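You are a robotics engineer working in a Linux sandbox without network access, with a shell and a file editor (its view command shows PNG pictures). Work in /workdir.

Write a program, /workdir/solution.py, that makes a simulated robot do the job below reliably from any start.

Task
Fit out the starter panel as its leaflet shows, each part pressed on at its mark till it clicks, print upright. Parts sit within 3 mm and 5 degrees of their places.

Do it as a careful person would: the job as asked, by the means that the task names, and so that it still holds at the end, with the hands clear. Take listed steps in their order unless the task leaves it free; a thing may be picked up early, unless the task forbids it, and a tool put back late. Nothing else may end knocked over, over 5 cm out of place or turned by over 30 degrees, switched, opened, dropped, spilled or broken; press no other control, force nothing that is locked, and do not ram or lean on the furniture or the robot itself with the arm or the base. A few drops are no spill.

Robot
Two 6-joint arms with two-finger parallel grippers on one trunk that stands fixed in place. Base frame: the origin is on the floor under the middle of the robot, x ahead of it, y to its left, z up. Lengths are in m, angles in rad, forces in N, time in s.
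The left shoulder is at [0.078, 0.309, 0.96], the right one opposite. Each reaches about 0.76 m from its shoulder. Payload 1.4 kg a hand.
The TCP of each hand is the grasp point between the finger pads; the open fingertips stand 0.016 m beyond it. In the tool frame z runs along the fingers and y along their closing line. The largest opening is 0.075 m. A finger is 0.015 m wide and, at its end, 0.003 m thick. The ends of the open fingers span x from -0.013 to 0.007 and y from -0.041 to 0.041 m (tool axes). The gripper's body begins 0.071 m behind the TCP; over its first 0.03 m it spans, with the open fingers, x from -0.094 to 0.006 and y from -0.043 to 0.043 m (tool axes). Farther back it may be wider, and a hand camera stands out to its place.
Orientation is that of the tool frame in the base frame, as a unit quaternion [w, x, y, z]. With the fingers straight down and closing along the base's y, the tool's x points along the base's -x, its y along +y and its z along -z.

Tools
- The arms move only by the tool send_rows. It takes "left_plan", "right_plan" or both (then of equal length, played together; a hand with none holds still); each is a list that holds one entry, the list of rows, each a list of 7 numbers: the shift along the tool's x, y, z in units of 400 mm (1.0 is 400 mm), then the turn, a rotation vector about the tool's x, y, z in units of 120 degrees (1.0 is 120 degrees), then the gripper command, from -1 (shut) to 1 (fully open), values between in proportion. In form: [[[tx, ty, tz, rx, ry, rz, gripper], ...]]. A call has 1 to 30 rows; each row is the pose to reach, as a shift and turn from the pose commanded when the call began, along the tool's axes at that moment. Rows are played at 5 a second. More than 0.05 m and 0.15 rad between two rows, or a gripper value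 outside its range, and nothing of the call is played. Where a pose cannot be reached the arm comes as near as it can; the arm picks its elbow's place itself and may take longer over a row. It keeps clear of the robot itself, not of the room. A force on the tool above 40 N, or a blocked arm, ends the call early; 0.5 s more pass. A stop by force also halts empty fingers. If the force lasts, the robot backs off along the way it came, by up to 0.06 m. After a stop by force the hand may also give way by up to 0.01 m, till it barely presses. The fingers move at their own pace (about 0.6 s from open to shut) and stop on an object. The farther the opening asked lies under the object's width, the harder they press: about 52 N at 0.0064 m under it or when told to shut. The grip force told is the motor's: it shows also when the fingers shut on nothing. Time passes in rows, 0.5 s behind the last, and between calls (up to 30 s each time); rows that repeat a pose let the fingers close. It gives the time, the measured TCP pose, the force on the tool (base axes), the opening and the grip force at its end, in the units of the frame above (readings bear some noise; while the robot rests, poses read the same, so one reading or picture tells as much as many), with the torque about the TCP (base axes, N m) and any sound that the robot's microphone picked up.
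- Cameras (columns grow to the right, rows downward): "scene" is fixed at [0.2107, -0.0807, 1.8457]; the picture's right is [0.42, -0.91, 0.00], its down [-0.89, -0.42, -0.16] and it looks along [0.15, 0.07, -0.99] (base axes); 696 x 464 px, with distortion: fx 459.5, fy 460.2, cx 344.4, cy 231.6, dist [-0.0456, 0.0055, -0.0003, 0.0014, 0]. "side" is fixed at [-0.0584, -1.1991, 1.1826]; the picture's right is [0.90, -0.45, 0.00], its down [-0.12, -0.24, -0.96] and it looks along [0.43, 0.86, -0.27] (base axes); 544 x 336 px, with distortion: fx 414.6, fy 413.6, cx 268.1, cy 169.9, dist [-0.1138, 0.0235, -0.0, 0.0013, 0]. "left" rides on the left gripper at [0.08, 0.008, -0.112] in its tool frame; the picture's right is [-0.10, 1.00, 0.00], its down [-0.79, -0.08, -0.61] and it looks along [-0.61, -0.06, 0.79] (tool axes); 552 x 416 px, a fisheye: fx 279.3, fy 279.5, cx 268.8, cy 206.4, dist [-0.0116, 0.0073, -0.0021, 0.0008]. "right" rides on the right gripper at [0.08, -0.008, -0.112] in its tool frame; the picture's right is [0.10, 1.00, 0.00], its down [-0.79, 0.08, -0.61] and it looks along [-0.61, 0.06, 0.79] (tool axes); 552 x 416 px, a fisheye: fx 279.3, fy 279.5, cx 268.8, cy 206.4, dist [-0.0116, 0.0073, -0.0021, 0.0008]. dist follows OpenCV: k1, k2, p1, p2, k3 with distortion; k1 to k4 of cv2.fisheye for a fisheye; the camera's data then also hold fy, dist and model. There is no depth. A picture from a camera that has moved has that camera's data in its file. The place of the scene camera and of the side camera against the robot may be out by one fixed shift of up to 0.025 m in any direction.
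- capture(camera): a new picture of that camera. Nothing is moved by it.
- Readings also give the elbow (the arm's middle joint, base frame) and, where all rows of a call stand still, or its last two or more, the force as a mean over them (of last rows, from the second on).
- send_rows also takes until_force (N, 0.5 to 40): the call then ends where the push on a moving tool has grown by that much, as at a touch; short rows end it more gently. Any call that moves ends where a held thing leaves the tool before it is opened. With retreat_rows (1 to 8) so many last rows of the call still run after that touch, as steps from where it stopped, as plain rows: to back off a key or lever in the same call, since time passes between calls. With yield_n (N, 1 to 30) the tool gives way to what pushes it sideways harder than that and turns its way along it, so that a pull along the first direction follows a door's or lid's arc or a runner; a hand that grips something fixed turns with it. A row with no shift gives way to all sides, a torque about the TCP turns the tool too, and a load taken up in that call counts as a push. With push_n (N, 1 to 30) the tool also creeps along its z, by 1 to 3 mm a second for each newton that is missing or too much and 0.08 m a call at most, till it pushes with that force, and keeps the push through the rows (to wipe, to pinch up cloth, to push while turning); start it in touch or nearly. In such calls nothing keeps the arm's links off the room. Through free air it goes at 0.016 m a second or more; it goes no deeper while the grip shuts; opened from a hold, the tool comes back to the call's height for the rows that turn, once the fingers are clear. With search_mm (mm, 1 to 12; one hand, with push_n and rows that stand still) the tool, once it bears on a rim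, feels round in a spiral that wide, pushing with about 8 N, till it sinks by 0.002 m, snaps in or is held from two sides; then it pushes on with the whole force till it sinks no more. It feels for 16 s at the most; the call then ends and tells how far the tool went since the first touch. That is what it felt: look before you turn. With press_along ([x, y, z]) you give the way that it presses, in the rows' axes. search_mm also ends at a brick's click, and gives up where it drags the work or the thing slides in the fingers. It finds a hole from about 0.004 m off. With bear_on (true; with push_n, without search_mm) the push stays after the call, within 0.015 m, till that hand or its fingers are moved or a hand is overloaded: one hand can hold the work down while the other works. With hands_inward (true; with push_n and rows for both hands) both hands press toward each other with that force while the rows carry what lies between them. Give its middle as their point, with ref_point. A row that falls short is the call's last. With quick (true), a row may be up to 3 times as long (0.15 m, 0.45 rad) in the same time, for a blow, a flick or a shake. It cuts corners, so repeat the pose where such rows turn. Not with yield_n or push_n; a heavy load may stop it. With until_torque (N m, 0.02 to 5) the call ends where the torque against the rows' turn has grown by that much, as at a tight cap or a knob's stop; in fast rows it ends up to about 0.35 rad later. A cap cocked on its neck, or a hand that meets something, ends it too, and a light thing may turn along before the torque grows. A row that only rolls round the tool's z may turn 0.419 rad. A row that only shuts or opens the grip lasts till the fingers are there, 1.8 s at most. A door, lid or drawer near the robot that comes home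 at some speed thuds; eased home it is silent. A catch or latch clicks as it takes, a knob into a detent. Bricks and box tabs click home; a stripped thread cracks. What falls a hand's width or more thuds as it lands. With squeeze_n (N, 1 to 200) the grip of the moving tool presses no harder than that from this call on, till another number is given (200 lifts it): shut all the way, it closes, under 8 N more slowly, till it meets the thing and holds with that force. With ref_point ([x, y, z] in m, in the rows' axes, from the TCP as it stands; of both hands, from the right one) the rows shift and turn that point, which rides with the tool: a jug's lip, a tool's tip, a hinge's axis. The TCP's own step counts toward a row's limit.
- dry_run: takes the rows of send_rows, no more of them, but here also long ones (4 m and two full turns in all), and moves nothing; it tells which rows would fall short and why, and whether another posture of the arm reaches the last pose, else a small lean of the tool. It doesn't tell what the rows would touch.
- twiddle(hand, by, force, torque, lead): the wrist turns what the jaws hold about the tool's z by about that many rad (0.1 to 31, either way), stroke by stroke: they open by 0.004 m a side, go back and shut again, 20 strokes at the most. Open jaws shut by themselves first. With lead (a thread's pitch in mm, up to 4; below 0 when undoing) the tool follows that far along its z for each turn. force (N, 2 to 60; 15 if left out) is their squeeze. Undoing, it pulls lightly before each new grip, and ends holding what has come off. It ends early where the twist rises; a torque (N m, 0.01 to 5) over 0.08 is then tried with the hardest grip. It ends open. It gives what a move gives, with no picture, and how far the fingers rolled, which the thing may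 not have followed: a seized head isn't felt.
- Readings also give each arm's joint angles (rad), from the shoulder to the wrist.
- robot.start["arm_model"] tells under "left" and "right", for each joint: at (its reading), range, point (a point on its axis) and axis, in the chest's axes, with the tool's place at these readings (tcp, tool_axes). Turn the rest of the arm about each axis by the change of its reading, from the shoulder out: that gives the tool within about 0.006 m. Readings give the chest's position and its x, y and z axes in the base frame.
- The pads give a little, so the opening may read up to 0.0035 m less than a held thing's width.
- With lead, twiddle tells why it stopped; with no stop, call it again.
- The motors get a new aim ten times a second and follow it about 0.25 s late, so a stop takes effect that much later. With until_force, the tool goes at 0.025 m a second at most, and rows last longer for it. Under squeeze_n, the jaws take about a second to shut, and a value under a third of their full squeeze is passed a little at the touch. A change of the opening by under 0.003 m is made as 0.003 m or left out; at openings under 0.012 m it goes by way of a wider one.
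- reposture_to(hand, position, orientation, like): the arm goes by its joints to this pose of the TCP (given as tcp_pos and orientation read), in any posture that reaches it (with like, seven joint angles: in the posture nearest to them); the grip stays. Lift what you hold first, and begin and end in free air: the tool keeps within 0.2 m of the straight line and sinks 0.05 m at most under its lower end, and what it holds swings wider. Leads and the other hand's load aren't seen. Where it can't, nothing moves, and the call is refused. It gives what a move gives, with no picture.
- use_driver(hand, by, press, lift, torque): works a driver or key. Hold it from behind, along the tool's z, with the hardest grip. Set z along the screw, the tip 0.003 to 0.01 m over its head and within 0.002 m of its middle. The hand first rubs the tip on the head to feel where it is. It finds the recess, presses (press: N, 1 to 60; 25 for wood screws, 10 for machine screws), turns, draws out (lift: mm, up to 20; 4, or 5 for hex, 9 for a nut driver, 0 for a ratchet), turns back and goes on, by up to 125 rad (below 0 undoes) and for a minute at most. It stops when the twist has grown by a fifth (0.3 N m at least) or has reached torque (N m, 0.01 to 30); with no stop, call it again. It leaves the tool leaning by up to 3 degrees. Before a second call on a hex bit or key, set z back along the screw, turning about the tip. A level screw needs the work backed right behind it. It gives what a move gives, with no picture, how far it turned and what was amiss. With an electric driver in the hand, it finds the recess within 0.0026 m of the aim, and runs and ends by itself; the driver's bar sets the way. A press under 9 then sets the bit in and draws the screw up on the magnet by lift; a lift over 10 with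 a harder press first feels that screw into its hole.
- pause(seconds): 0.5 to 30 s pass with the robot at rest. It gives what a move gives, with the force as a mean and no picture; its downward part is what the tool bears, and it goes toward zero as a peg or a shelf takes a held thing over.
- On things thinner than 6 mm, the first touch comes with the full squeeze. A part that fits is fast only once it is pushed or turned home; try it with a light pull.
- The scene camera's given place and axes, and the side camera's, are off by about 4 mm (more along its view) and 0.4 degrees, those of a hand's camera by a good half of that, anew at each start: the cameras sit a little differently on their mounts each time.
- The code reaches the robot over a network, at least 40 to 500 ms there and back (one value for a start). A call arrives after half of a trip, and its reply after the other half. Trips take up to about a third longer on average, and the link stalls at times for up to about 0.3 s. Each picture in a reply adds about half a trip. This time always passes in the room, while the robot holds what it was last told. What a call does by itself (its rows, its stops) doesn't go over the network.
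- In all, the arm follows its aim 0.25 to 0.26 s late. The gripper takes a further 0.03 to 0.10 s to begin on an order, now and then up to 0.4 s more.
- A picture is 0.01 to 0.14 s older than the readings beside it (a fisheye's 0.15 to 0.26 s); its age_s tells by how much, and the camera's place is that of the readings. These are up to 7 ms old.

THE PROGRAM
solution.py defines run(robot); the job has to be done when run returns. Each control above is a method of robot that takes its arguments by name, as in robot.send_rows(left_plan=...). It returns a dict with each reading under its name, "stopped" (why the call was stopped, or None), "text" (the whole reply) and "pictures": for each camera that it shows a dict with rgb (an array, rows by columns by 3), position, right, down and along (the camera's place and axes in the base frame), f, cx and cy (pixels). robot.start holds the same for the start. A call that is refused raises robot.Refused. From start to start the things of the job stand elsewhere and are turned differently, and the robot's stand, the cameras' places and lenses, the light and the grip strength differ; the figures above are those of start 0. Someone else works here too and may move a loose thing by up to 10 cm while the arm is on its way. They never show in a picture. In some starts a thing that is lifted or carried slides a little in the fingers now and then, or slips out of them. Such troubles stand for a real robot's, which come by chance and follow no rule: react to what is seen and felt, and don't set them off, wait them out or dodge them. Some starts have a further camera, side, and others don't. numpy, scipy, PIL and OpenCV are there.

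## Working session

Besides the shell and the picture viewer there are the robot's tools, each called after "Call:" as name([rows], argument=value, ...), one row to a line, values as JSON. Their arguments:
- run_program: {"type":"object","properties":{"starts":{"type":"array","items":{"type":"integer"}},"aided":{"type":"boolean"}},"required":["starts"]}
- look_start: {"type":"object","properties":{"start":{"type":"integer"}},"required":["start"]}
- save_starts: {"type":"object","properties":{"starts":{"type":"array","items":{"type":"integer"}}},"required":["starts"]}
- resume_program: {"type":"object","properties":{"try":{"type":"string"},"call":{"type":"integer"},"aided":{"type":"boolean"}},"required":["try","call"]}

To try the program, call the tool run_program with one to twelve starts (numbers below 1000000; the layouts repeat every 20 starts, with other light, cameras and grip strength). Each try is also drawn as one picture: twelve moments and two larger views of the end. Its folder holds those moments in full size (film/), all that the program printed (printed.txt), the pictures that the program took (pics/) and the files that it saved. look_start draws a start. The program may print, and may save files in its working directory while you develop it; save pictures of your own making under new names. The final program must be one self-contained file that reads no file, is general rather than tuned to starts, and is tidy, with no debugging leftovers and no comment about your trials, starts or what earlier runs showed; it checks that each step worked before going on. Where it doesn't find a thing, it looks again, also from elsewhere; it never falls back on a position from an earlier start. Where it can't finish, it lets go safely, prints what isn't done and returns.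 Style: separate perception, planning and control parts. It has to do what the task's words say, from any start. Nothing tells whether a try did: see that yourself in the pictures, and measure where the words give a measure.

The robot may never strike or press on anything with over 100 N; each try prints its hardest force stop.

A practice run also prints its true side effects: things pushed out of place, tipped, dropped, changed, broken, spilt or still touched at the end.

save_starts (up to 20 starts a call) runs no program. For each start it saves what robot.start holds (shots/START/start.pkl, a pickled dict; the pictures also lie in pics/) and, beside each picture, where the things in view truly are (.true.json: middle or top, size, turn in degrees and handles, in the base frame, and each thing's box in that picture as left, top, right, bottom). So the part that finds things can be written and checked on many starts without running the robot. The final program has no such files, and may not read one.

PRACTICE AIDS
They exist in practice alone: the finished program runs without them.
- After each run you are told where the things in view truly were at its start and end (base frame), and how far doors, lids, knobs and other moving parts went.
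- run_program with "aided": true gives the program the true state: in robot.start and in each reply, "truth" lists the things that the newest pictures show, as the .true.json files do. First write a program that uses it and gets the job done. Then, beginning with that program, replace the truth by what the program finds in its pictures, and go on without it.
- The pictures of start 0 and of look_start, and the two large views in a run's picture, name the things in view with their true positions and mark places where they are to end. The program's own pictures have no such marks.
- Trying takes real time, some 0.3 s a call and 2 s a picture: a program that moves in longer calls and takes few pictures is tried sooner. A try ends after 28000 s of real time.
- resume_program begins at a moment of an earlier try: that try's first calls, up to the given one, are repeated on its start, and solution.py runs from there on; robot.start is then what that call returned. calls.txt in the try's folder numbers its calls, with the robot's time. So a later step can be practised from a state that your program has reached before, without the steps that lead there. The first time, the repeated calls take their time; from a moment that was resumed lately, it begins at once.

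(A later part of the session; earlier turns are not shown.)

```bash
cd /workdir && cat src/e_vision.py src/f_calibration.py
```

```text
# =============================================================================
# Perception: pictures, and fitting the models' edges to them
# =============================================================================

class View:
    """One picture with its lens, its camera's pose in the world and its usable pixels."""

    def __init__(self, picture, T):
        self.rgb = np.asarray(picture["rgb"], np.float32)
        self.T = T
        self.fisheye = picture.get("model") == "fisheye"
        self.focal = np.array([picture["f"], picture.get("fy", picture["f"])])
        self.centre = np.array([picture["cx"], picture["cy"]])
        self.dist = np.array(picture.get("dist", np.zeros(5)), float)
        self.usable = np.zeros(self.rgb.shape[:2], np.uint8)
        self.usable[2:-2, 2:-2] = 1
        if self.fisheye:
            rows, columns = np.indices(self.usable.shape)
            self.usable[np.hypot(columns - self.centre[0], rows - self.centre[1]) > 0.97 * self.focal[0]] = 0

    @property
    def eye(self):
        return self.T[:3, 3]

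    def project(self, points):
        x, y, z = np.moveaxis((points - self.eye) @ self.T[:3, :3], -1, 0)
        k = self.dist
        if self.fisheye:
            r = np.hypot(x, y) + 1e-12
            t = np.minimum(np.arctan2(r, z), 1.6)
            s = t * t
            scale = t * (1 + s * (k[0] + s * (k[1] + s * (k[2] + s * k[3])))) / r
            u, v = x * scale, y * scale
        else:
            z = np.maximum(z, 0.5 * np.hypot(x, y) + 1e-9)
            x, y = x / z, y / z
            s = x * x + y * y
            scale = 1 + s * (k[0] + s * (k[1] + s * k[4]))
            u = x * scale + 2 * k[2] * x * y + k[3] * (s + 2 * x * x)
            v = y * scale + k[2] * (s + 2 * y * y) + 2 * k[3] * x * y
        return np.stack([u, v], -1) * self.focal + self.centre

    def rays(self, pixels):
        K = np.array([[self.focal[0], 0, self.centre[0]], [0, self.focal[1], self.centre[1]], [0, 0, 1]])
        undistort = cv2.fisheye.undistortPoints if self.fisheye else cv2.undistortPoints
        flat = undistort(np.array(pixels, float).reshape(-1, 1, 2), K, self.dist)[:, 0]
        return unit(np.c_[flat, np.ones(len(flat))]) @ self.T[:3, :3].T

    def sees(self, points):
        return lookup(self.usable, self.project(points)) > 0

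    def block(self, corners, margin=2):
        """Rule out the pixels that a convex solid with these corners covers."""
        share = np.linspace(0, 1, 7)[:, None, None, None]
        pixels = self.project((corners[:, None] * share + corners[None] * (1 - share)).reshape(-1, 3))
        hull = cv2.convexHull(pixels.round().astype(np.int32))
        cv2.fillConvexPoly(self.usable, hull, 0)
        cv2.polylines(self.usable, [hull], True, 0, 2 * margin)

    def block_hand(self, tool, gap):
        for side in SIDES:
            for corners in finger_corners(side, gap):
                self.block(apply(tool, corners))
        self.block(apply(tool, np.where(CORNER_SIGNS, (7, 65, -62), (-94, -65, -140)) * MM))


def lookup(image, pixels):
    """Nearest-pixel values; places beyond the picture read its border."""
    columns = np.clip(pixels[..., 0] + 0.5, 0, image.shape[1] - 1).astype(int)
    rows = np.clip(pixels[..., 1] + 0.5, 0, image.shape[0] - 1).astype(int)
    return image[rows, columns]


class Outline:
    """The edge samples of some bodies that one view shows, and the contrast due at each."""

    STEP = 0.5

    def __init__(self, view, bodies, others):
        self.view = view
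        points = np.vstack([apply(b.T, b.shape.edge_points) for b in bodies])
        tangents = np.vstack([b.shape.edge_tangents @ b.T[:3, :3].T for b in bodies])
        printed = np.concatenate([b.shape.edge_printed for b in bodies])
        everything = list(bodies) + list(others)
        reach = np.linalg.norm(points - view.eye, axis=1)
        rays = (points - view.eye) / reach[:, None]
        across = np.cross(rays, tangents)
        length = np.linalg.norm(across, axis=1)
        keep = np.flatnonzero(view.sees(points) & (length > 0.25))
        keep = keep[cast(everything, view.eye, rays[keep], True)[0] > reach[keep] - 1.2 * MM]
        self.points, self.tangents, self.printed = points[keep], tangents[keep], printed[keep]
        aside = unit(across[keep]) * 1.3 / view.focal[0]
        (_, before, _), (_, after, _) = (cast(everything, view.eye, unit(rays[keep] + s * aside)) for s in (-1, 1))
        known = (np.minimum(before, after) >= 0) & (np.maximum(before, after) != PAINT["unknown"])
        contrast = np.log((PAINT_RGB[after] + 15) / (PAINT_RGB[before] + 15)) * known[:, None]
        brightness = contrast.mean(1)
        hue = contrast - brightness[:, None]
        self.brighter = np.sign(brightness) * (np.abs(brightness) > 0.75)
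        self.hue = unit(hue) * (np.linalg.norm(hue, axis=1, keepdims=True) > 0.2)
        self.weight = length[keep] * np.where((before != after) | self.printed, 1.0, 0.5)

    def measure(self, G, frame, reach):
        """With the bodies moved by G: how each sample shifts across its edge (pixels) for a twist
        about `frame`, and the edge strength (0 to 1) in steps across it, up to `reach` pixels."""
        view = self.view
        points, tangents = apply(G, self.points), self.tangents @ G[:3, :3].T
        across = unit(np.cross(points - view.eye, tangents))
        pixels, ahead, beside = view.project(np.array([points, points + 1e-4 * tangents, points + 1e-4 * across]))
        along = unit(ahead - pixels)
        normal = along[:, ::-1] * (1, -1)
        gain = ((beside - pixels) * normal).sum(1, keepdims=True) / 1e-4
        normal = normal * np.sign(gain)
        push = (np.abs(gain) * across) @ frame[:3, :3]
        jacobian = np.c_[push, np.cross(apply(inverse(frame), points), push)]

        offsets = np.arange(-reach - 3, reach + 3.01, self.STEP)
        grid = pixels[:, None] + normal[:, None] * offsets[:, None]
        profile = sum(cv2.remap(view.rgb, (grid + k * along[:, None]).astype(np.float32), None, cv2.INTER_LINEAR)
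                      for k in (-1.2, 0, 1.2)) / 3
        taps = np.arange(-4, 5)
        kernel = taps * np.exp(-taps ** 2 / 5.0)
        slope = cv2.filter2D(profile, -1, (kernel / (kernel @ taps) / self.STEP)[None])
        slope /= cv2.blur(profile, (25, 1), borderType=cv2.BORDER_REPLICATE) + 15
        brightness = slope.mean(2)
        wrong_way = brightness * self.brighter[:, None] < 0
        strength = np.abs(brightness) * np.where(wrong_way, 0.15, 1.0)
        hue_change = np.einsum("nkc,nc->nk", slope, self.hue)
        strength = np.maximum(strength * np.where(self.hue.any(1), 0.5, 1.0)[:, None] + 1.2 * hue_change, 0)
        if self.printed.any():
            level = cv2.GaussianBlur(profile[self.printed].mean(2), (5, 1), 1.0) + 15
            rims = np.roll(level, 4, 1), np.roll(level, -4, 1)
            strength[self.printed] = np.maximum((rims[0] + rims[1] - np.abs(rims[0] - rims[1]) / 2) / 2 / level - 1, 0)
        strength = strength * lookup(view.usable, grid)
        return jacobian, (strength / (strength + 0.06))[:, 6:-6]

    @classmethod
    def peaks(cls, strength, spread):
        """Offset and height of the most likely edge along each profile."""
        offsets = (np.arange(strength.shape[1]) - strength.shape[1] // 2)[1:-1] * cls.STEP
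        left, middle, right = strength[:, :-2], strength[:, 1:-1], strength[:, 2:]
        crest = (middle >= left) & (middle > right)
        best = (middle ** 2 * crest * np.exp(-0.5 * (offsets / spread) ** 2)).argmax(1)
        left, middle, right, crest = (a[np.arange(len(best)), best] for a in (left, middle, right, crest))
        fraction = np.clip(0.5 * (left - right) / (left - 2 * middle + right - 1e-9), -1, 1)
        return offsets[best] + cls.STEP * fraction, middle * crest


class Fit:
    """Moves bodies as one till their edges lie on those in the views.

    `doubt` is how far they may be out, as the deviations or the covariance of a twist about `frame`.
    Afterwards G is the motion in the world, `match` the share of the edges that were found and
    `information` what the edges tell about the twist."""

    def __init__(self, views, bodies, others, frame, doubt):
        self.frame = frame
        self.root = np.diag(doubt) if np.ndim(doubt) == 1 else np.linalg.cholesky(doubt)
        self.prior = np.linalg.inv(self.root @ self.root.T)
        self.twist, self.information = np.zeros(6), np.zeros((6, 6))
        self.match = self.support = 0.0
        for searching in (True, False):
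            moved = [Body(b.shape, self.G @ b.T) for b in bodies]
            self.traced_at = self.G
            self.outlines = [o for o in (Outline(v, moved, others) for v in views) if len(o.points) > 5]
            if not self.outlines:
                return
            self.weight = np.concatenate([o.weight for o in self.outlines])
            if searching:
                self._search()
            for spread in (3.0, 2.0) if searching else (1.5, 1.0):
                self._refine(spread)

    @property
    def G(self):
        return self.frame @ from_twist(self.twist) @ inverse(self.frame)

    @property
    def covariance(self):
        return np.linalg.inv(self.information + self.prior)

    def _measure(self, reach):
        results = [o.measure(self.G @ inverse(self.traced_at), self.frame, reach) for o in self.outlines]
        return np.vstack([r[0] for r in results]), np.vstack([r[1] for r in results])

    def _search(self):
        """Random search over the whole range of doubt, so that nearby wrong edges don't trap the fit."""
        doubt = np.percentile(np.linalg.norm(self._measure(1)[0] @ self.root, axis=1), 80)
        if doubt < 1:
            return
        reach = int(min(2.5 * doubt + 2, 36))
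        jacobian, strength = self._measure(reach)
        pick = slice(None, None, len(jacobian) // 300 + 1)
        jacobian, strength, weight = jacobian[pick] @ self.root, strength[pick], self.weight[pick]
        random = np.random.default_rng(0)
        best = np.zeros((1, 6))
        for scale in (1.0, 0.5, 0.25, 0.12):
            blur = max(0.6, 0.3 * scale * min(doubt, 12)) / Outline.STEP
            soft = cv2.dilate(strength.astype(np.float32) ** 2, np.ones((1, 2 * int(blur / 2) + 1)))
            soft = cv2.GaussianBlur(soft, (6 * int(blur) + 1, 1), blur)
            soft[:, [0, -1]] = 0
            trials = np.vstack([best, best[random.integers(len(best), size=500)] + scale * random.normal(size=(500, 6))])
            index = np.clip((trials @ jacobian.T + reach) / Outline.STEP + 0.5, 0, soft.shape[1] - 1).astype(int)
            score = soft[np.arange(len(soft)), index] @ weight / weight.sum() - 0.003 * (trials ** 2).sum(1)
            best = trials[np.argsort(-score)[:10]]
        self.twist = self.root @ best[0]

    def _refine(self, spread):
        jacobian, strength = self._measure(int(2 * spread + 1))
        offsets, height = Outline.peaks(strength, spread)
        trust = self.weight * np.clip((height - 0.12) / 0.3, 0, 1)
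        noise = 0.4 ** 2 * max(3.0, trust.sum() / 60)
        step = np.zeros(6)
        for _ in range(4):
            weight = trust / (1 + ((offsets - jacobian @ step) / (0.6 * spread)) ** 2) ** 2 / noise
            self.information = jacobian.T @ (weight[:, None] * jacobian)
            step = self.covariance @ (jacobian.T @ (weight * offsets) - self.prior @ self.twist)
        self.twist = to_twist(from_twist(step) @ from_twist(self.twist))
        self.support = trust @ np.exp(-0.5 * ((offsets - jacobian @ step) / 0.7) ** 2)
        self.match = self.support / self.weight.sum()


# =============================================================================
# Perception: where the panel is, and where the arms truly are
# =============================================================================

def camera_pose(picture):
    return pose(turn(rotvec(np.c_[picture["right"], picture["down"], picture["along"]])), picture["position"])


def contrast_maps(rgb, usable, cell):
    """Local contrast in brightness and in warmth of colour, for a map with cells of this size."""
    level = np.log(rgb.astype(np.float32) + 15)
    usable = usable.astype(np.float32)
    maps = []
    for values, reach in ((0.6 * level.mean(2), 0.02), (level[..., 0] - level[..., 2], 0.05)):
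        mean = cv2.GaussianBlur(values * usable, (0, 0), reach / cell)
        mean /= cv2.GaussianBlur(usable, (0, 0), reach / cell) + 1e-6
        maps.append(np.clip(values - mean, -0.3, 0.3) * usable)
    return np.dstack(maps)


def search_panel(view, reach, heights, yaws, cell=6 * MM):
    """Where the panel on its board matches a view best, by the pattern seen from above: (score, pose)."""
    def grid(half):
        return np.dstack(np.meshgrid(np.arange(-half, half + 1), np.arange(-half, half + 1), [0])) * cell

    half, slack = int(0.42 / cell), int(reach / cell)
    eye = 100 * Z
    paints = cast([PANEL, BOARD, TABLE], eye, unit(grid(half).reshape(-1, 3) - eye))[1]
    pattern = PAINT_RGB[paints].reshape(2 * half + 1, -1, 3)
    pattern = contrast_maps(pattern, np.ones(pattern.shape[:2]), cell)
    best = (0.0, pose())
    for height in heights:
        pixels = view.project(grid(half + slack) + height * Z).astype(np.float32)
        usable = lookup(view.usable, pixels)
        seen = contrast_maps(cv2.remap(cv2.blur(view.rgb, (3, 3)), pixels, None, cv2.INTER_LINEAR), usable, cell)
        for yaw in yaws:
            turned = cv2.warpAffine(pattern, cv2.getRotationMatrix2D((half, half), -float(yaw), 1), pattern.shape[:2])
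            _, score, _, place = cv2.minMaxLoc(cv2.matchTemplate(seen, turned, cv2.TM_CCORR) / (turned ** 2).sum())
            if score > best[0]:
                best = (score, pose(about(Z, yaw), (*(np.array(place) - slack) * cell, height)))
    return best


def find_fingertips(views, mount):
    """Where the open fingers' tips are in the camera's frame: they are dark in all of the views."""
    view = views[0]
    silhouette = np.percentile([v.rgb.max(2) for v in views], 85, axis=0)
    pixels = []
    for tip in Calibration.FINGERTIPS:
        u, v = view.project(apply(view.T @ inverse(mount), tip)).round().astype(int)
        window = cv2.resize(silhouette[v - 20:v + 20, u - 20:u + 20], None, fx=4, fy=4)
        _, labels = cv2.connectedComponents((window < np.percentile(window, [3, 70]).mean()).astype(np.uint8))
        rows, columns = np.nonzero(labels == np.bincount(labels[-1], minlength=2)[1:].argmax() + 1)
        end = rows < rows.min() + 16
        pixels.append((np.array([columns[end].mean(), rows[end].mean()]) - 81.5) / 4 + (u, v))
    to_tool = mount[:3, :3] @ view.T[:3, :3].T
    rays = view.rays(pixels) @ to_tool.T
    rays /= rays[:, 2:]
    tips = mount[:3, 3] + rays * np.ptp(Calibration.FINGERTIPS[:, 1]) / np.ptp(rays[:, 1])
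    if np.abs(tips - Calibration.FINGERTIPS).max() < 9 * MM:
        return apply(inverse(mount), tips)
    return None


class Calibration:
    """Learns from sightings of the panel how an arm's joint readings place its hand in the world.

    The unknowns, six of each: the robot's place, the joints' zeros, the camera's seat on the hand, the
    joints' sag under weight and their play."""

    SIGMA = np.array([0.03, 0.03, 0.03, 0.003, 0.003, 0.02] + [0.03] * 6 + [0.003] * 3 + [0.006] * 3
                     + [1e-4, 0.002, 0.003, 0.01, 0.01, 0.01] + [0.004] * 6)
    NOISE = np.diag([0.8 * MM] * 3 + [0.003] * 3) ** 2
    FINGERTIPS = np.array([(5, -39, 15.5), (5, 39, 15.5)]) * MM

    def __init__(self, kinematics, base, mount):
        self.kinematics, self.first_base, self.first_mount = kinematics, base, mount
        self.base, self.mount = base, mount
        self.values, self.covariance = np.zeros(30), np.diag(self.SIGMA ** 2)
        self.sightings, self.fingertips = [], None

    def _loads(self, q, drift):
        torques = self.kinematics.weight_torques(q)
        resting = np.tanh(torques / 0.08)
        return torques, resting - (1 - np.abs(resting)) * drift

    def true_angles(self, q, drift=0):
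        """`drift` tells for each joint (-1 to 1) which way it last moved."""
        torques, play = self._loads(q, drift)
        return q + self.values[6:12] + self.values[18:24] * torques + self.values[24:] * play

    def tool(self, q, drift=0):
        return self.base @ self.kinematics.forward(self.true_angles(q, drift))

    def joints(self, T):
        """The readings at which the tool has these poses in the world."""
        q = self.kinematics.backward(inverse(self.base) @ T)
        return 2 * q - self.true_angles(q)

    def _sensitivity(self, q, drift):
        """Camera poses for a batch of readings, and their twists (own axes) for a change of each unknown."""
        cameras = self.tool(q, drift) @ self.mount
        to_camera = np.zeros((len(q), 6, 6))
        to_camera[:, :3, :3] = to_camera[:, 3:, 3:] = np.swapaxes(cameras[:, :3, :3], 1, 2)
        by_base = np.tile(np.eye(6), (len(q), 1, 1))
        by_mount = by_base.copy()
        by_base[:, :3, 3:] = np.cross(cameras[:, None, :3, 3], np.eye(3))
        by_joint = self.kinematics.jacobian(self.true_angles(q, drift), self.mount[:3, 3])
        by_joint = to_camera @ np.kron(np.eye(2), self.base[:3, :3]) @ by_joint
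        torques, play = self._loads(q, drift)
        return cameras, np.concatenate(
            [to_camera @ by_base, by_joint, by_mount, by_joint * torques[:, None], by_joint * play[:, None]], 2)

    def doubt(self, q):
        """Covariance of the camera's pose at these readings, as a twist in its own axes."""
        slopes = self._sensitivity(q[None], 0)[1][0]
        return slopes @ self.covariance @ slopes.T + self.NOISE

    def learn(self, q, drift, camera, information):
        """Take in one measured camera pose, with what the picture told about it."""
        self.sightings.append((q, drift, camera, np.linalg.solve(np.eye(6) + information @ self.NOISE, information)))
        self.solve()

    def solve(self):
        q, drift, seen, weights = (np.array(column) for column in zip(*self.sightings))
        for round_ in range(4):
            cameras, slopes = self._sensitivity(q, drift)
            errors = np.linalg.inv(cameras) @ seen
            errors = np.c_[errors[:, :3, 3], rotvec(errors[:, :3, :3])]
            misfit = np.einsum("ni,nij,nj->n", errors, weights, errors) * (round_ > 0)
            weighted = np.swapaxes(slopes, 1, 2) @ (weights / (1 + misfit / 12)[:, None, None])
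            normal = (weighted @ slopes).sum(0) + np.diag(self.SIGMA ** -2)
            pull = np.einsum("nij,nj->i", weighted, errors) - self.values / self.SIGMA ** 2
            if self.fingertips is not None:
                for tip, due in zip(self.fingertips, apply(inverse(self.mount), self.FINGERTIPS)):
                    slope = np.c_[np.eye(3), np.cross(tip, np.eye(3))] / (0.5 * MM)
                    normal[12:18, 12:18] += slope.T @ slope
                    pull[12:18] += slope.T @ (due - tip) / (0.5 * MM)
            self.covariance = np.linalg.inv(normal)
            self.values = self.values + self.covariance @ pull
            self.base = from_twist(self.values[:6]) @ self.first_base
            self.mount = self.first_mount @ from_twist(self.values[12:18])
```

```bash
cd /workdir && cat src/h_planning.py src/k_arm.py
```

```text
# =============================================================================
# Planning: room for the hand, ways through the air, viewpoints and grasps
# =============================================================================

PAD = np.array([0.5, 0, 10]) * MM
PAD_POINTS = np.array([(x, 0, z) for z in (15, 12, 9, 6, 3, 0) for x in np.linspace(max(z - 19, -10), 5, 4)]) * MM
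HAND_MARGINS = HAND_RADII + 0.04 * np.maximum(np.linalg.norm(HAND_CENTRES - PAD, axis=1) - 0.01, 0)


def carry(T, points):
    """Points of a frame as the world sees them, for a batch of that frame's poses."""
    return points @ np.swapaxes(T[..., :3, :3], -1, -2) + T[..., None, :3, 3]


def hand_centres(tools, gaps):
    return carry(tools, HAND_CENTRES + np.multiply.outer(gaps, HAND_SIDES[:, None] * Y / 2))


def room(centres, radii, bodies, enough=0.03):
    """For each set of spheres, the least distance to the bodies, counted up to `enough`."""
    least = np.full(centres.shape[:-1], enough)
    radii = np.broadcast_to(radii, least.shape)
    x, y, z = (np.ascontiguousarray(v) for v in np.moveaxis(centres, -1, 0))
    reach = radii + enough
    for body in bodies:
        corners = body.corners
        low, high = corners.min(0), corners.max(0)
        middle, half = (low + high) / 2, (high - low) / 2
        near = (z - high[2] < reach) & (np.abs(x - middle[0]) - half[0] < reach) & (np.abs(y - middle[1]) - half[1] < reach)
        if near.any():
            least[near] = np.minimum(least[near], body.distance(centres[near]) - radii[near])
    return least.min(-1)


class Space:
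    """What one arm has to keep clear of."""

    def __init__(self, calibration, obstacles):
        self.calibration, self.obstacles = calibration, obstacles

    def spheres(self, q, gaps):
        """The arm's spheres in the world, their radii, and their room from the robot's own body."""
        kinematics = self.calibration.kinematics
        links, radii = kinematics.link_spheres(q)
        radii = np.r_[HAND_MARGINS, radii]
        nominal = kinematics.forward(q)
        centres = np.concatenate([hand_centres(nominal, gaps), links], 1)
        own = room(centres, radii, [Body(SHOULDER_BEAM, pose())], 0.05) - 8 * MM
        return carry(self.calibration.tool(q) @ np.linalg.inv(nominal), centres), radii, own

    def clearance(self, q, gap, load=None):
        """Room round the arm, and round a load (a body in the tool frame), for a batch of readings."""
        centres, radii, own = self.spheres(q, gap)
        if load is not None:
            points = apply(load.T, load.shape.edge_points[::3])
            centres = np.concatenate([centres, carry(self.calibration.tool(q), points)], 1)
            radii = np.r_[radii, np.zeros(len(points))]
        return np.minimum(own, room(centres, radii, self.obstacles + [BOARD, TABLE], 0.04))

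    def raised(self, q, height):
        """Readings that have the hand higher and drawn in a little, turned as little as may be."""
        weights = np.array([1, 1, 1, 0.1, 0.1, 0.1])[:, None]
        for _ in range(3):
            jacobian = self.calibration.kinematics.jacobian(q, PAD) * weights
            stiff = 1e-3 + 3e-4 / np.maximum(np.minimum(q - JOINT_LOW, JOINT_HIGH - q), 0.01) ** 2
            step = np.linalg.solve(jacobian.T @ jacobian + np.diag(stiff), jacobian[2] * height / 3)
            q = np.clip(q + step, JOINT_LOW + 0.05, JOINT_HIGH - 0.05)
        return q

    def route(self, start, goal, gap, load=None):
        """Waypoints of a short way with room to spare, or None."""
        def tips(q):
            return carry(self.calibration.kinematics.forward(q), np.array([PAD, (0.08, 0, -0.11), (-0.09, 0, -0.06)]))

        def shortfall(points):
            q = np.vstack([np.linspace(a, b, int(np.abs(b - a).max() / 0.04) + 2) for a, b in zip(points, points[1:])])
            away = np.linalg.norm(tips(q)[:, None] - tips(ends), axis=-1).max(-1)
            wanted = np.minimum((at_ends - 2 * MM + 0.15 * away).min(1), 0.028)
            clearance = self.clearance(q, gap, load)
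            return (wanted - clearance).max(), clearance.min()

        ends = np.array([start, goal])
        at_ends = self.clearance(ends, gap, load)
        ups, downs = ([self.raised(q, height) for height in (0.03, 0.07, 0.12, 0.2)] for q in ends)
        ways = [[]] + [[q] for q in ups + downs] + [[a, b] for a in ups for b in downs]
        random = np.random.default_rng(0)
        detours = []
        for _ in range(60):
            a, b = ups[random.integers(3)], downs[random.integers(3)]
            middle = self.raised(a + random.random(6) * (b - a) + random.normal(0, 0.3, 6), 0.05)
            detours += [[a, middle, b], [middle]]
        best = (np.inf, None)
        for group in (ways, detours):
            for way in sorted(group, key=lambda way: np.abs(np.diff([start, *way, goal], axis=0)).max(1).sum()):
                lack, least = shortfall([start, *way, goal])
                if lack <= 0:
                    return [*way, goal]
                if lack < best[0] and least > min(at_ends.min(), 0.012) - 4 * MM:
                    best = (lack, [*way, goal])
        return best[1]

    def viewpoints(self, point, distance, gap=FULL_GAP):
        """Readings from which the camera sees a point clear of the fingers, and the lines of sight."""
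        sight = unit(np.array([-0.22, 0, 1]))
        T = np.tile(np.eye(4), (len(VIEW_TURNS), 1, 1))
        T[:, :3, :3] = VIEW_TURNS
        T[:, :3, 3] = point - VIEW_TURNS @ (distance * sight + self.calibration.mount[:3, 3])
        q = self.calibration.joints(T)
        keep = np.flatnonzero(joint_slack(q) > 0.08)
        if len(keep):
            keep = keep[self.clearance(q[keep], gap) > 0.025]
        return q[keep], VIEW_TURNS[keep] @ sight


VIEW_TURNS = np.array([about(Z, heading) @ about(X, 180 - lean) @ about(Z, roll)
                       for lean in (0, 15, 30, 45) for heading in range(0, 360, 30 if lean else 360)
                       for roll in range(0, 360, 30)])


class Grasps:
    """All the ways to pinch one kind of part: tool poses in its frame, widths, and how poor each hold is."""

    def __init__(self, shape):
        lo, hi = shape.lo[:shape.solids], shape.hi[:shape.solids]
        volumes = (hi - lo).prod(1)
        balance = volumes @ (lo + hi) / 2 / volumes.sum()
        found = []
        for axis in range(3):
            plane = [k for k in range(3) if k != axis]
            closing = np.eye(3)[axis]
            first = np.roll(np.eye(3), axis - 1, 0)
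            turns = [about(closing, angle) @ first @ about(Z, flip)
                     for angle in np.arange(0, 360, 7.5 if axis == 1 else 15) for flip in (0, 180)]
            for place in self._pad_places(lo, hi, axis):
                T = np.array([pose(R, place - R @ PAD) for R in turns])
                pads = carry(T, PAD_POINTS)[:, :, None, plane]
                covered = ((pads > lo[:, plane]) & (pads < hi[:, plane])).all(3)
                upper = np.where(covered, hi[:, axis], -1).max(2)
                lower = np.where(covered, lo[:, axis], 1).min(2)
                top, bottom = upper.max(1, keepdims=True), lower.min(1, keepdims=True)
                contact = ((upper > top - MM) & (lower < bottom + MM)).mean(1)
                T[:, axis, 3] = (top + bottom)[:, 0] / 2
                width = (top - bottom)[:, 0]
                clear = room(hand_centres(T, width + 16 * MM), HAND_MARGINS, [Body(shape, pose())], 8 * MM)
                cost = 1.5 * (1 - contact) + 15 * np.linalg.norm((place - balance)[plane]) + np.exp(-clear / (2 * MM))
                keep = (contact > 0.3) & (clear > 0.9 * MM) & (width > 5 * MM) & (width < 60 * MM)
                found.append((T[keep], width[keep], cost[keep]))
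        self.T, self.width, self.cost = (np.concatenate(column) for column in zip(*found))

    @staticmethod
    def _pad_places(lo, hi, axis):
        """Spots on the faces across an axis: in their middle, and as near to each side as a fingertip gets
        when the part lies on that side."""
        places = []
        for low, high in zip(lo, hi):
            if (high - low).prod() < 0.22 * (hi - lo).prod(1).max():
                continue
            choices = [[0] if k == axis else [(low[k] + high[k]) / 2, low[k] + 9.5 * MM, high[k] - 9.5 * MM]
                       for k in range(3)]
            for place in map(np.array, itertools.product(*choices)):
                if all(np.abs(place - other).max() > 3 * MM for other in places):
                    places.append(place)
        return places


# =============================================================================
# Control: one arm, steered by its joints
# =============================================================================

class Setback(Exception):
    """A step went wrong in a way that a fresh look and another attempt may mend."""


class Arm:
    """Sends rows that make the joints follow given angles, and makes up for their friction."""

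    STIFFNESS = np.array([80.0, 80, 80, 10, 10, 10])

    def __init__(self, robot, hand):
        self.robot, self.hand = robot, hand
        self.kinematics = Kinematics(hand)
        self.calibration = None
        self.lag = np.outer(SIDES, (0.008, 0.024, 0.014, 0.013, 0.012, 0.011))
        self.q, self.drift = np.zeros(6), np.zeros(6)
        self.read(robot.start)
        self.aim, self.opening = self.q.copy(), min(self.gap, FULL_GAP)
        self.aim_known = False

    def read(self, reply):
        q = np.delete(reply[self.hand + "_joint angles"], 2)
        w, *xyz = reply[self.hand + "_orientation"]
        told = pose(Rotation.from_quat([*xyz, w]).as_matrix(), reply[self.hand + "_tcp_pos"])
        self.drift = np.clip(self.drift + (q - self.q) / 0.005, -1, 1)
        self.reply, self.q, self.told = reply, q, told
        self.gap = reply[self.hand + "_finger_gap"]

    @property
    def tool(self):
        return self.calibration.tool(self.q, self.drift)

    @property
    def force(self):
        return self.calibration.base[:3, :3] @ self.reply[self.hand + "_wrist_force"]

    def resume(self):
        """Command the pose that the arm has, so that rows count from a known pose again."""
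        T = self.kinematics.forward(self.q)
        x, y, z, w = Rotation.from_matrix(T[:3, :3]).as_quat().tolist()
        aim = self.q
        self.read(self.robot.reposture_to(hand=self.hand, position=T[:3, 3].tolist(), orientation=[w, x, y, z],
                                          like=np.insert(self.q, 2, 0).tolist()))
        self.aim, self.aim_known = aim, True

    def send(self, aims, pace=1.0, **options):
        """Lead the joints' aims through these angles, at that share of the top speed."""
        steps, last = [], self.aim
        for aim in aims:
            poses = self.kinematics.forward(np.linspace(last, aim, 9))
            moves = np.linalg.inv(poses[:-1]) @ poses[1:]
            size = max(np.linalg.norm(moves[:, :3, 3], axis=1).max() / 0.046,
                       np.linalg.norm(rotvec(moves[:, :3, :3]), axis=1).max() / 0.135)
            steps += list(np.linspace(last, aim, int(8 * size / pace) + 2)[1:])
            last = aim
        for first in range(0, len(steps), 20):
            chunk = steps[first:first + 20]
            moves = inverse(self.kinematics.forward(self.aim)) @ self.kinematics.forward(chunk)
            rows = np.c_[moves[:, :3, 3] / 0.4, rotvec(moves[:, :3, :3]) / np.radians(120),
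                         np.full(len(chunk), np.clip(2 * self.opening / FULL_GAP - 1, -1, 1))]
            reply = self.robot.send_rows(**{self.hand + "_plan": [rows.tolist()]}, **options)
            self.read(reply)
            self.aim = chunk[-1]
            if reply["stopped"] or any("out of reach" in key for key in reply):
                self.aim, self.aim_known = self.q, False
                return False
        return True

    def lead(self, direction):
        """How far ahead of a joint its aim has to be for it to move that way (0: to rest easy)."""
        return self.lag.mean(0) + direction * np.ptp(self.lag, axis=0) / 2

    def follow(self, waypoints, pace=1.0, rest=1):
        """Move through free air along these readings."""
        aims, last = [], self.q
        for q in waypoints:
            travel = q - last
            lead = self.lead(np.clip(travel / 0.004, -1, 1))
            aims += [last + lead + travel * min(0.03 / (np.abs(travel).max() + 1e-9), 0.3), q + lead]
            last = q
        if not self.send(aims + aims[-1:] * rest, pace):
            raise Setback("the " + self.hand + " arm was stopped: " + str(self.reply["stopped"]))
        for joint in np.flatnonzero(np.abs(travel) > 0.015):
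            side = int(travel[joint] > 0)
            self.lag[side, joint] += 0.2 * np.clip(last[joint] - self.q[joint], -0.01, 0.01)

    def grip(self, opening, rows=3):
        self.opening = opening
        self.send([self.aim] * rows)
```

```bash
cd /workdir && cat dev/x0.py dev/x1.py dev/x3.py dev/mk.sh dev/build.sh dev/show.py dev/data.py
```

```text
# ---- dev
import pickle,time,sys
np.set_printoptions(suppress=True,linewidth=200,precision=1)
LOG=[]; OUT=open('out.txt','w')
def say(*a): print(*a,file=OUT,flush=True)
class Rec:
    def __init__(s,r): s.r=r; s.start=r.start; s.Refused=r.Refused; s.tag=''; s.last=r.start; s.truth=r.start.get('truth')
    def __getattr__(s,n):
        def f(**k):
            rep=getattr(s.r,n)(**k)
            if n=='capture': LOG.append(dict(kind='cap',tag=s.tag,cam=k['camera'],rep=rep,prev=s.last))
            else:
                s.last=rep; LOG.append(dict(kind=n,tag=s.tag,rep=rep))
                odd={x:rep[x] for x in rep if x not in s.start and x not in('truth',) and 'mean' not in x and 'allow' not in x}
                if odd or rep.get('stopped'): say('   !!',len(LOG),n,odd,rep.get('stopped'))
            if rep.get('truth'): s.truth=rep['truth']
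            return rep
        return f
def save(): pickle.dump(LOG,open('log.pkl','wb'))
NAMES={'wide breaker':WIDE_BREAKER,'narrow breaker':NARROW_BREAKER,'blue timer':TIMER,'relay socket':SOCKET,'end stop':END_STOP,'rail contactor':CONTACTOR,'overload relay':OVERLOAD,'grey terminal':GREY_TERMINAL,'blue terminal':BLUE_TERMINAL,'green terminal':GREEN_TERMINAL,'orange relay':RELAY,'black contact block':CONTACT_BLOCK}
class Lab:
    def __init__(s,robot):
        s.r=robot; s.arms={h:Arm(robot,h) for h in HANDS}; s.held=None; s.seated=[]
        v=View(robot.start['pictures']['scene'],camera_pose(robot.start['pictures']['scene']))
        W=pose(about(Z,-90),(.45,0,.74)); v.T=inverse(W)@v.T
        for a in((.25,np.arange(-.1,.11,.05),range(-30,31,5),.012),(.03,np.arange(-.04,.041,.01),range(-3,4,1))):
            P=search_panel(v,*a)[1]; v.T=inverse(P)@v.T; W=W@P
        s.W=W; s.T0=robot.start['truth']
        for h,a in s.arms.items():
            a.calibration=Calibration(a.kinematics,inverse(W),inverse(a.told)@camera_pose(robot.start['pictures'][h])); q=a.q; a.resume()
        s.settruth(pose(about(Z,-90),(W[0,3]+.005,W[1,3],.733)))
        for a in s.arms.values(): a.follow([PARKED])
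    def settruth(s,W):
        s.parts=[]; s.Wt=W
        for t in s.T0:
            k=NAMES[t['name']]
            if t['tilt']<8: b=Body(k.shape,inverse(W)@pose(about(Z,t['yaw']),t['centre'])@shift(-k.shape.middle)); b.up=True
            else:
                d=max(t['size'])*1100; b=Body(Shape([box('unknown',d,d,np.array(t['foot_top_z'])*1000)],spacing=.02),inverse(W)@shift([*t['centre'][:2],0])); b.up=False
            b.kind=k; b.name=t['name']; s.parts.append(b)
    def space(s,a,skip=None): return Space(a.calibration,[PANEL,LEAFLET]+[p for p in s.parts if p is not skip and p is not s.held])
    def go(s,a,q,rest=2):
        for o in s.arms.values():
            if o is not a and abs(o.q-PARKED).max()>.1: o.follow(s.space(o).route(o.q,PARKED,o.gap))
        way=s.space(a).route(a.q,q,a.gap,Body(s.held.shape,s.grip) if s.held else None)
        if way is None: raise Setback('no way')
        a.follow(way,rest=rest)
    def look(s,a,wide=False):
        c=a.calibration; T0=a.tool@c.mount; v=View(s.r.capture(camera=a.hand)['pictures'][a.hand],T0); v.block_hand(a.tool,a.gap)
        others=[TABLE]+[p for p in s.parts if p is not s.held]+([Body(s.held.shape,a.tool@s.grip)] if s.held else [])
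        if wide:
            sc,P=search_panel(v,.06,np.arange(-.04,.041,.01),range(-6,7,2)); v.T=inverse(P)@v.T
            f=Fit([v],[PANEL,BOARD],others,pose(),[.003,.003,.006,.04,.04,.02]); v.T=inverse(f.G)@v.T
            f=Fit([v],[PANEL,BOARD],others,pose(),[.001,.001,.003,.02,.02,.01]); v.T=inverse(f.G)@v.T
        f=Fit([v],[PANEL,BOARD],others,v.T,[.002]*3+[.005]*3 if wide else 4*c.doubt(a.q)); v.T=inverse(f.G)@v.T
        v.err=to_twist(c.mount@inverse(T0)@v.T@inverse(c.mount))*1000; v.match=f.match
        if f.match>.3: c.learn(a.q,a.drift,v.T,f.information)
        v.tool=v.T@inverse(c.mount); LOG[-1]['T']=v.T; LOG[-1]['tool']=v.tool
        if f.match<.5: say(' look',len(LOG),a.hand,'match %.2f'%f.match,'pred err',v.err,'post',to_twist(inverse(a.tool)@v.tool)*1000)
        return v
    def calibrate(s,a):
        s.r.tag='cal'; side=1 if a.hand=='right' else -1; done=[]; views=[]
        for i,(x,y,d) in enumerate([(0,0,.36),(.03,0,.32),(.05,-.03,.29),(.05,-.03,.26),(.05,-.03,.26),(.1,0,.28),(.2,.08,.3),(.2,-.1,.3),(.36,-.1,.3),(.36,.1,.3)]):
            q,l=s.space(a).viewpoints(np.array([side*x,y,0]),d)
            sc=-l[:,2]*4+(np.min([np.linalg.norm((q-o)*[1,1,1,1,1,.6],axis=1) for o in done],0) if 0<i<6 else -abs(q[:,5])*.3)
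            q=q[sc.argmax()]; done.append(q); s.go(a,q); views.append(s.look(a,i<4))
        a.calibration.fingertips=find_fingertips(views,a.calibration.mount); a.calibration.solve(); say(a.calibration.values.reshape(5,6)*1000,a.lag*1000,'panel',to_twist(inverse(a.calibration.base))*1000)

    def settle(s,a,q,point=PAD,tol=.0012,n=5):
        J=a.kinematics.jacobian(q,point)*np.array([1,1,1,.07,.07,.07])[:,None]; H=[]
        for i in range(n+1):
            e=q-a.q; H.append(np.linalg.norm(J@e)*1000)
            if H[-1]<tol*1000 or i==n: break
            best=None
            for m in itertools.product((0,1),repeat=6):
                m=np.array(m,bool)
                if not m.any(): continue
                d=np.zeros(6); d[m]=np.linalg.lstsq(J[:,m],J@e)[0]
                c=((J@(e-d))**2).sum()+((J[:,m]*.003)**2).sum()
                if best is None or c<best[0]: best=(c,d)
            d=best[1]; q0=a.q; a.send([a.q+d+a.lead(np.sign(d))]*2); LOG[-1].update(step=d,q0=q0,q1=a.q,aim=a.aim,h=a.hand)
        say('   settle',np.array(H))
    def inhand(s,a,v,sg=1):
        b=Body(s.held.shape,v.tool@s.grip); f=Fit([v],[b],[PANEL,BOARD,TABLE]+[p for p in s.parts if p is not s.held],v.tool@shift(PAD),np.array([.002,.0007,.002,.015,.04,.015])*sg)
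        s.grip=inverse(v.tool)@f.G@b.T; say('   inhand %.2f'%f.match,f.twist*1000,'sd',np.sqrt(np.diag(f.covariance))*1000,'panel %.2f'%v.match,v.err); LOG[-1].update(grip=s.grip,name=s.held.kind.name); return f.G@b.T
    def costs(s,a,G,T,part):
        sp=s.space(a,part); q=a.calibration.joints(T@G.T); sl=np.minimum(joint_slack(q),joint_slack(a.calibration.joints(shift(.06*Z)@T@G.T))); i=np.flatnonzero(sl>.12); c=np.full(len(q),np.inf)
        if not len(i): return c
        ce,ra,own=sp.spheres(q[i],G.width[i]+.012); g=room(ce,ra,[BOARD,TABLE]); o=np.minimum(own-.01,room(ce,ra,sp.obstacles))
        c[i]=np.where((g>.0005)&(o>.001),np.exp(-g/.003)+2*np.exp(-o/.004)+2*np.exp(-sl[i]/.15)+2*(1+(T@G.T[i])[:,2,2]),np.inf); return c
    def pick(s,a,part,goal):
        c=a.calibration; G=Grasps(part.shape); s.r.tag='pick'
        q,l=s.space(a).viewpoints(part.middle,.22); s.go(a,q[(-l[:,2]*4-abs(q[:,5])*.3).argmax()]); v=s.look(a)
        f=Fit([v],[part],[BOARD,TABLE],shift(part.middle),[.007,.007,.002,.03,.03,.06]); part.T=f.G@part.T; say('PICK',part.name,'%.2f'%f.match,f.twist*1000)
        goals=[goal]+([goal@pose(about(Z,180))] if part.kind.symmetric else [])
        C=np.array([s.costs(a,G,g,part) for g in goals])+s.costs(a,G,part.T,part)+G.cost+(abs(G.T[:,1,1])<.5)*3
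        k,i=np.unravel_index(C.argmin(),C.shape); say('   cost',C.min(),'pad',apply(G.T[i],PAD)*1000,'z',(goals[k]@G.T[i])[:3,2],'x',(goals[k]@G.T[i])[:3,0])
        if not np.isfinite(C.min()): return None
        a.opening=G.width[i]+.016; s.go(a,c.joints(shift(.05*Z)@part.T@G.T[i])); v=s.look(a)
        f=Fit([v],[part],[BOARD,TABLE],shift(part.middle),[.002,.002,.002,.02,.02,.02]); part.T=f.G@part.T; say('   again %.2f'%f.match,f.twist*1000)
        q=c.joints(a.tool@inverse(v.tool)@part.T@G.T[i]); a.follow([q],.4); s.settle(a,q,tol=.002,n=2)
        a.grip(0,6); say('   gap',a.gap,G.width[i],a.reply[a.hand+'_grasp_force']); s.held=part; s.grip=inverse(G.T[i])
        a.follow([c.joints(shift(.06*Z)@part.T@G.T[i])],.4,2); s.inhand(a,s.look(a)); return goals[k]
    def off(s,a,goal,T=None): return to_twist(inverse(shift(goal[:3,3]))@(s.fix@a.tool@s.grip if T is None else T)@inverse(pose(goal[:3,:3])))*1000
    def see(s,a,goal,sg=.3):
        v=s.look(a); T=s.inhand(a,v,sg); s.fix=v.tool@inverse(a.tool); say('   seen',len(LOG)-1,s.off(a,goal))
    def qfor(s,a,goal,d): return a.calibration.joints(inverse(s.fix)@shift(np.array(d)*MM)@goal@inverse(s.grip))
    def push(s,a,goal,q,F):
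        F=np.array(F,float) if np.ndim(F) else -F*Z
        tau=a.kinematics.jacobian(q,s.grip[:3,3])[:3].T@(a.calibration.base[:3,:3].T@F); ok=a.send([q+tau/a.STIFFNESS]*2,.3)
        say('   push',F,'off',s.off(a,goal),'F',a.force,a.gap); return 'click' in a.reply['text'] or not ok
    def release(s,a,goal):
        a.grip(min(a.gap+.014,.075),4); s.held.T=goal; s.held=None; a.follow([a.calibration.joints(shift(.06*Z)@a.tool)],.4,2); a.opening=.075
        if not a.aim_known: a.resume()
def beam(L,a):
    rng=np.random.default_rng(1); K=a.kinematics; n=0
    def own(q):
        l,r=K.link_spheres(q); d=SHOULDER_BEAM.distance(np.concatenate([hand_centres(K.forward(q),.075),l],1))-np.r_[HAND_RADII,r]; return d.min(1),d.argmin(1)
    while n<40:
        T=pose(turn([*rng.normal(0,.45,2),0])@about(Z,rng.uniform(0,360))@about(X,180),[rng.uniform(.16,.25),rng.uniform(-.3,.1),rng.uniform(.74,.8)])
        q1=K.backward(T); q0=K.backward(shift(.09*X)@T)
        if min(joint_slack(q0),joint_slack(q1))<.1: continue
        qs=np.vstack([np.linspace(a.aim,q0-[0,.5,0,0,0,0],8)[1:],np.linspace(q0,q1,23)]); d,w=own(qs)
        if d[:8].min()<.035 or d[-1]>-.005: continue
        mv=inverse(K.forward(a.aim))@K.forward(qs); rows=np.c_[mv[:,:3,3]/.4,rotvec(mv[:,:3,:3])/np.radians(120),np.ones(30)]
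        rep=L.r.r.dry_run(right_plan=[rows.tolist()]); n+=1
        import re; m=re.search(r'rows? (\d+)',rep['text']); i=int(m.group(1))-1 if m and 'body' in rep['text'] else None
        if n<3: say(rep['text'][:400])
        if i is None: say('beam none',round(d[-1]*1000),w[-1])
        else: say('beam',i,d[i-1:i+1]*1000,w[i],HAND_CENTRES[w[i]]*1000 if w[i]<len(HAND_CENTRES) else '')
def run(robot):
    r=Rec(robot)
    try:
        L=Lab(r); beam(L,L.arms['right'])
        for a in L.arms.values(): L.calibrate(a)
        L.settruth(from_twist(np.mean([to_twist(inverse(a.calibration.base)) for a in L.arms.values()],0)*[1,1,0,0,0,0]+[0,0,.733,0,0,-np.pi/2]))
        for step,h,tries in((6,'left',[(1,4,6),(1,2.5,6),(1,0,28)]),(7,'right',[(8,0,28),(4,0,28),(1,0,28)]),(0,'left',[(1,-2.5,28),(1,0,28)]),(1,'left',[(3,0,28),(1,0,28)])):
            kind,goal=STEPS[step]; a=L.arms[h]; part=[p for p in L.parts if p.kind is kind and p.up and p not in L.seated][0]
            goal=L.pick(a,part,goal)
            if goal is None: continue
            L.fix=pose(); r.tag='ins'; L.go(a,L.qfor(a,goal,(12,0,60))); L.see(a,goal); a.follow([L.qfor(a,goal,(8,0,14))],.4,2); L.see(a,goal); done=False
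            for dx,dy,Fm in tries:
                say('  TRY',dx,dy); q=L.qfor(a,goal,(dx,dy,10)); a.follow([q],.3); L.settle(a,q,L.grip[:3,3]); L.see(a,goal)
                q=L.qfor(a,goal,(dx,dy,1)); a.follow([q],.15); say('   down',L.off(a,goal),a.force)
                for F in(3,6,10,14,18,23,28):
                    if F>Fm: break
                    done=L.push(a,goal,q,F)
                    if F==6: L.see(a,goal)
                    if done: say(a.reply['text']); break
                L.see(a,goal)
                if done:
                    L.push(a,goal,a.q,0); q=a.q; L.see(a,goal); L.push(a,goal,q,(-7,0,0)); L.see(a,goal); L.push(a,goal,q,(7,0,0)); L.see(a,goal); L.push(a,goal,q,(-7,0,0)); L.push(a,goal,q,-5); L.see(a,goal); break
            L.push(a,goal,a.q,0); L.release(a,goal); L.seated.append(part)
    except Exception:
        import traceback; say(traceback.format_exc())
    finally: save()
#!/bin/bash
cd /workdir; bash dev/build.sh; (echo "import os; os.environ['OPENBLAS_NUM_THREADS']='1'"; cat dev/lib.py; for f in "$@"; do cat dev/$f.py; done) > solution.py; python -m py_compile solution.py
#!/bin/bash
cd /workdir; cat src/[a-z]_*.py > dev/lib.py
import sys,pickle; sys.path[:0]=['/workdir/dev']
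from data import *
L=pickle.load(open(f'/workdir/runs/{sys.argv[1]}/log.pkl','rb')); I=[int(x) for x in sys.argv[2:]]
mont([L[i]['rep']['pictures'][L[i]['cam']]['rgb'][10:300,100:450][::-1,::-1] for i in I],3,scale=1.5,labels=I)
import pickle,numpy as np
def caps(run):
    L=pickle.load(open(f'/workdir/runs/{run}/log.pkl','rb')); out=[]
    for l in L:
        if l['kind']=='cap':
            c=dict(l['rep']['pictures'][l['cam']]); c['cam']=l['cam']; c['tag']=l['tag']; c['prev']=l['prev']; c['truth']=l['rep'].get('truth')
            if l['cam'] in('left','right'): c['q']=np.delete(l['prev'][l['cam']+'_joint angles'],2); c['gap']=l['prev'][l['cam']+'_finger_gap']
            out.append(c)
    return out
def mont(ims,cols,out='/workdir/tmp/a.png',scale=1,labels=None):
    import cv2
    r=[]
    for i,im in enumerate(ims):
        im=np.ascontiguousarray(im[...,::-1] if im.ndim==3 else np.dstack([im]*3))
        if scale!=1: im=cv2.resize(im,None,fx=scale,fy=scale,interpolation=cv2.INTER_CUBIC if scale>1 else cv2.INTER_AREA)
        cv2.putText(im,str(labels[i] if labels is not None else i),(2,12),0,0.45,(0,255,255),1); r.append(im)
    h=max(i.shape[0] for i in r); w=max(i.shape[1] for i in r)
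    r=[np.pad(i,((0,h-i.shape[0]),(0,w-i.shape[1]),(0,0))) for i in r]
    while len(r)%cols: r.append(r[0]*0)
    cv2.imwrite(out,np.vstack([np.hstack(r[i:i+cols]) for i in range(0,len(r),cols)]))
```

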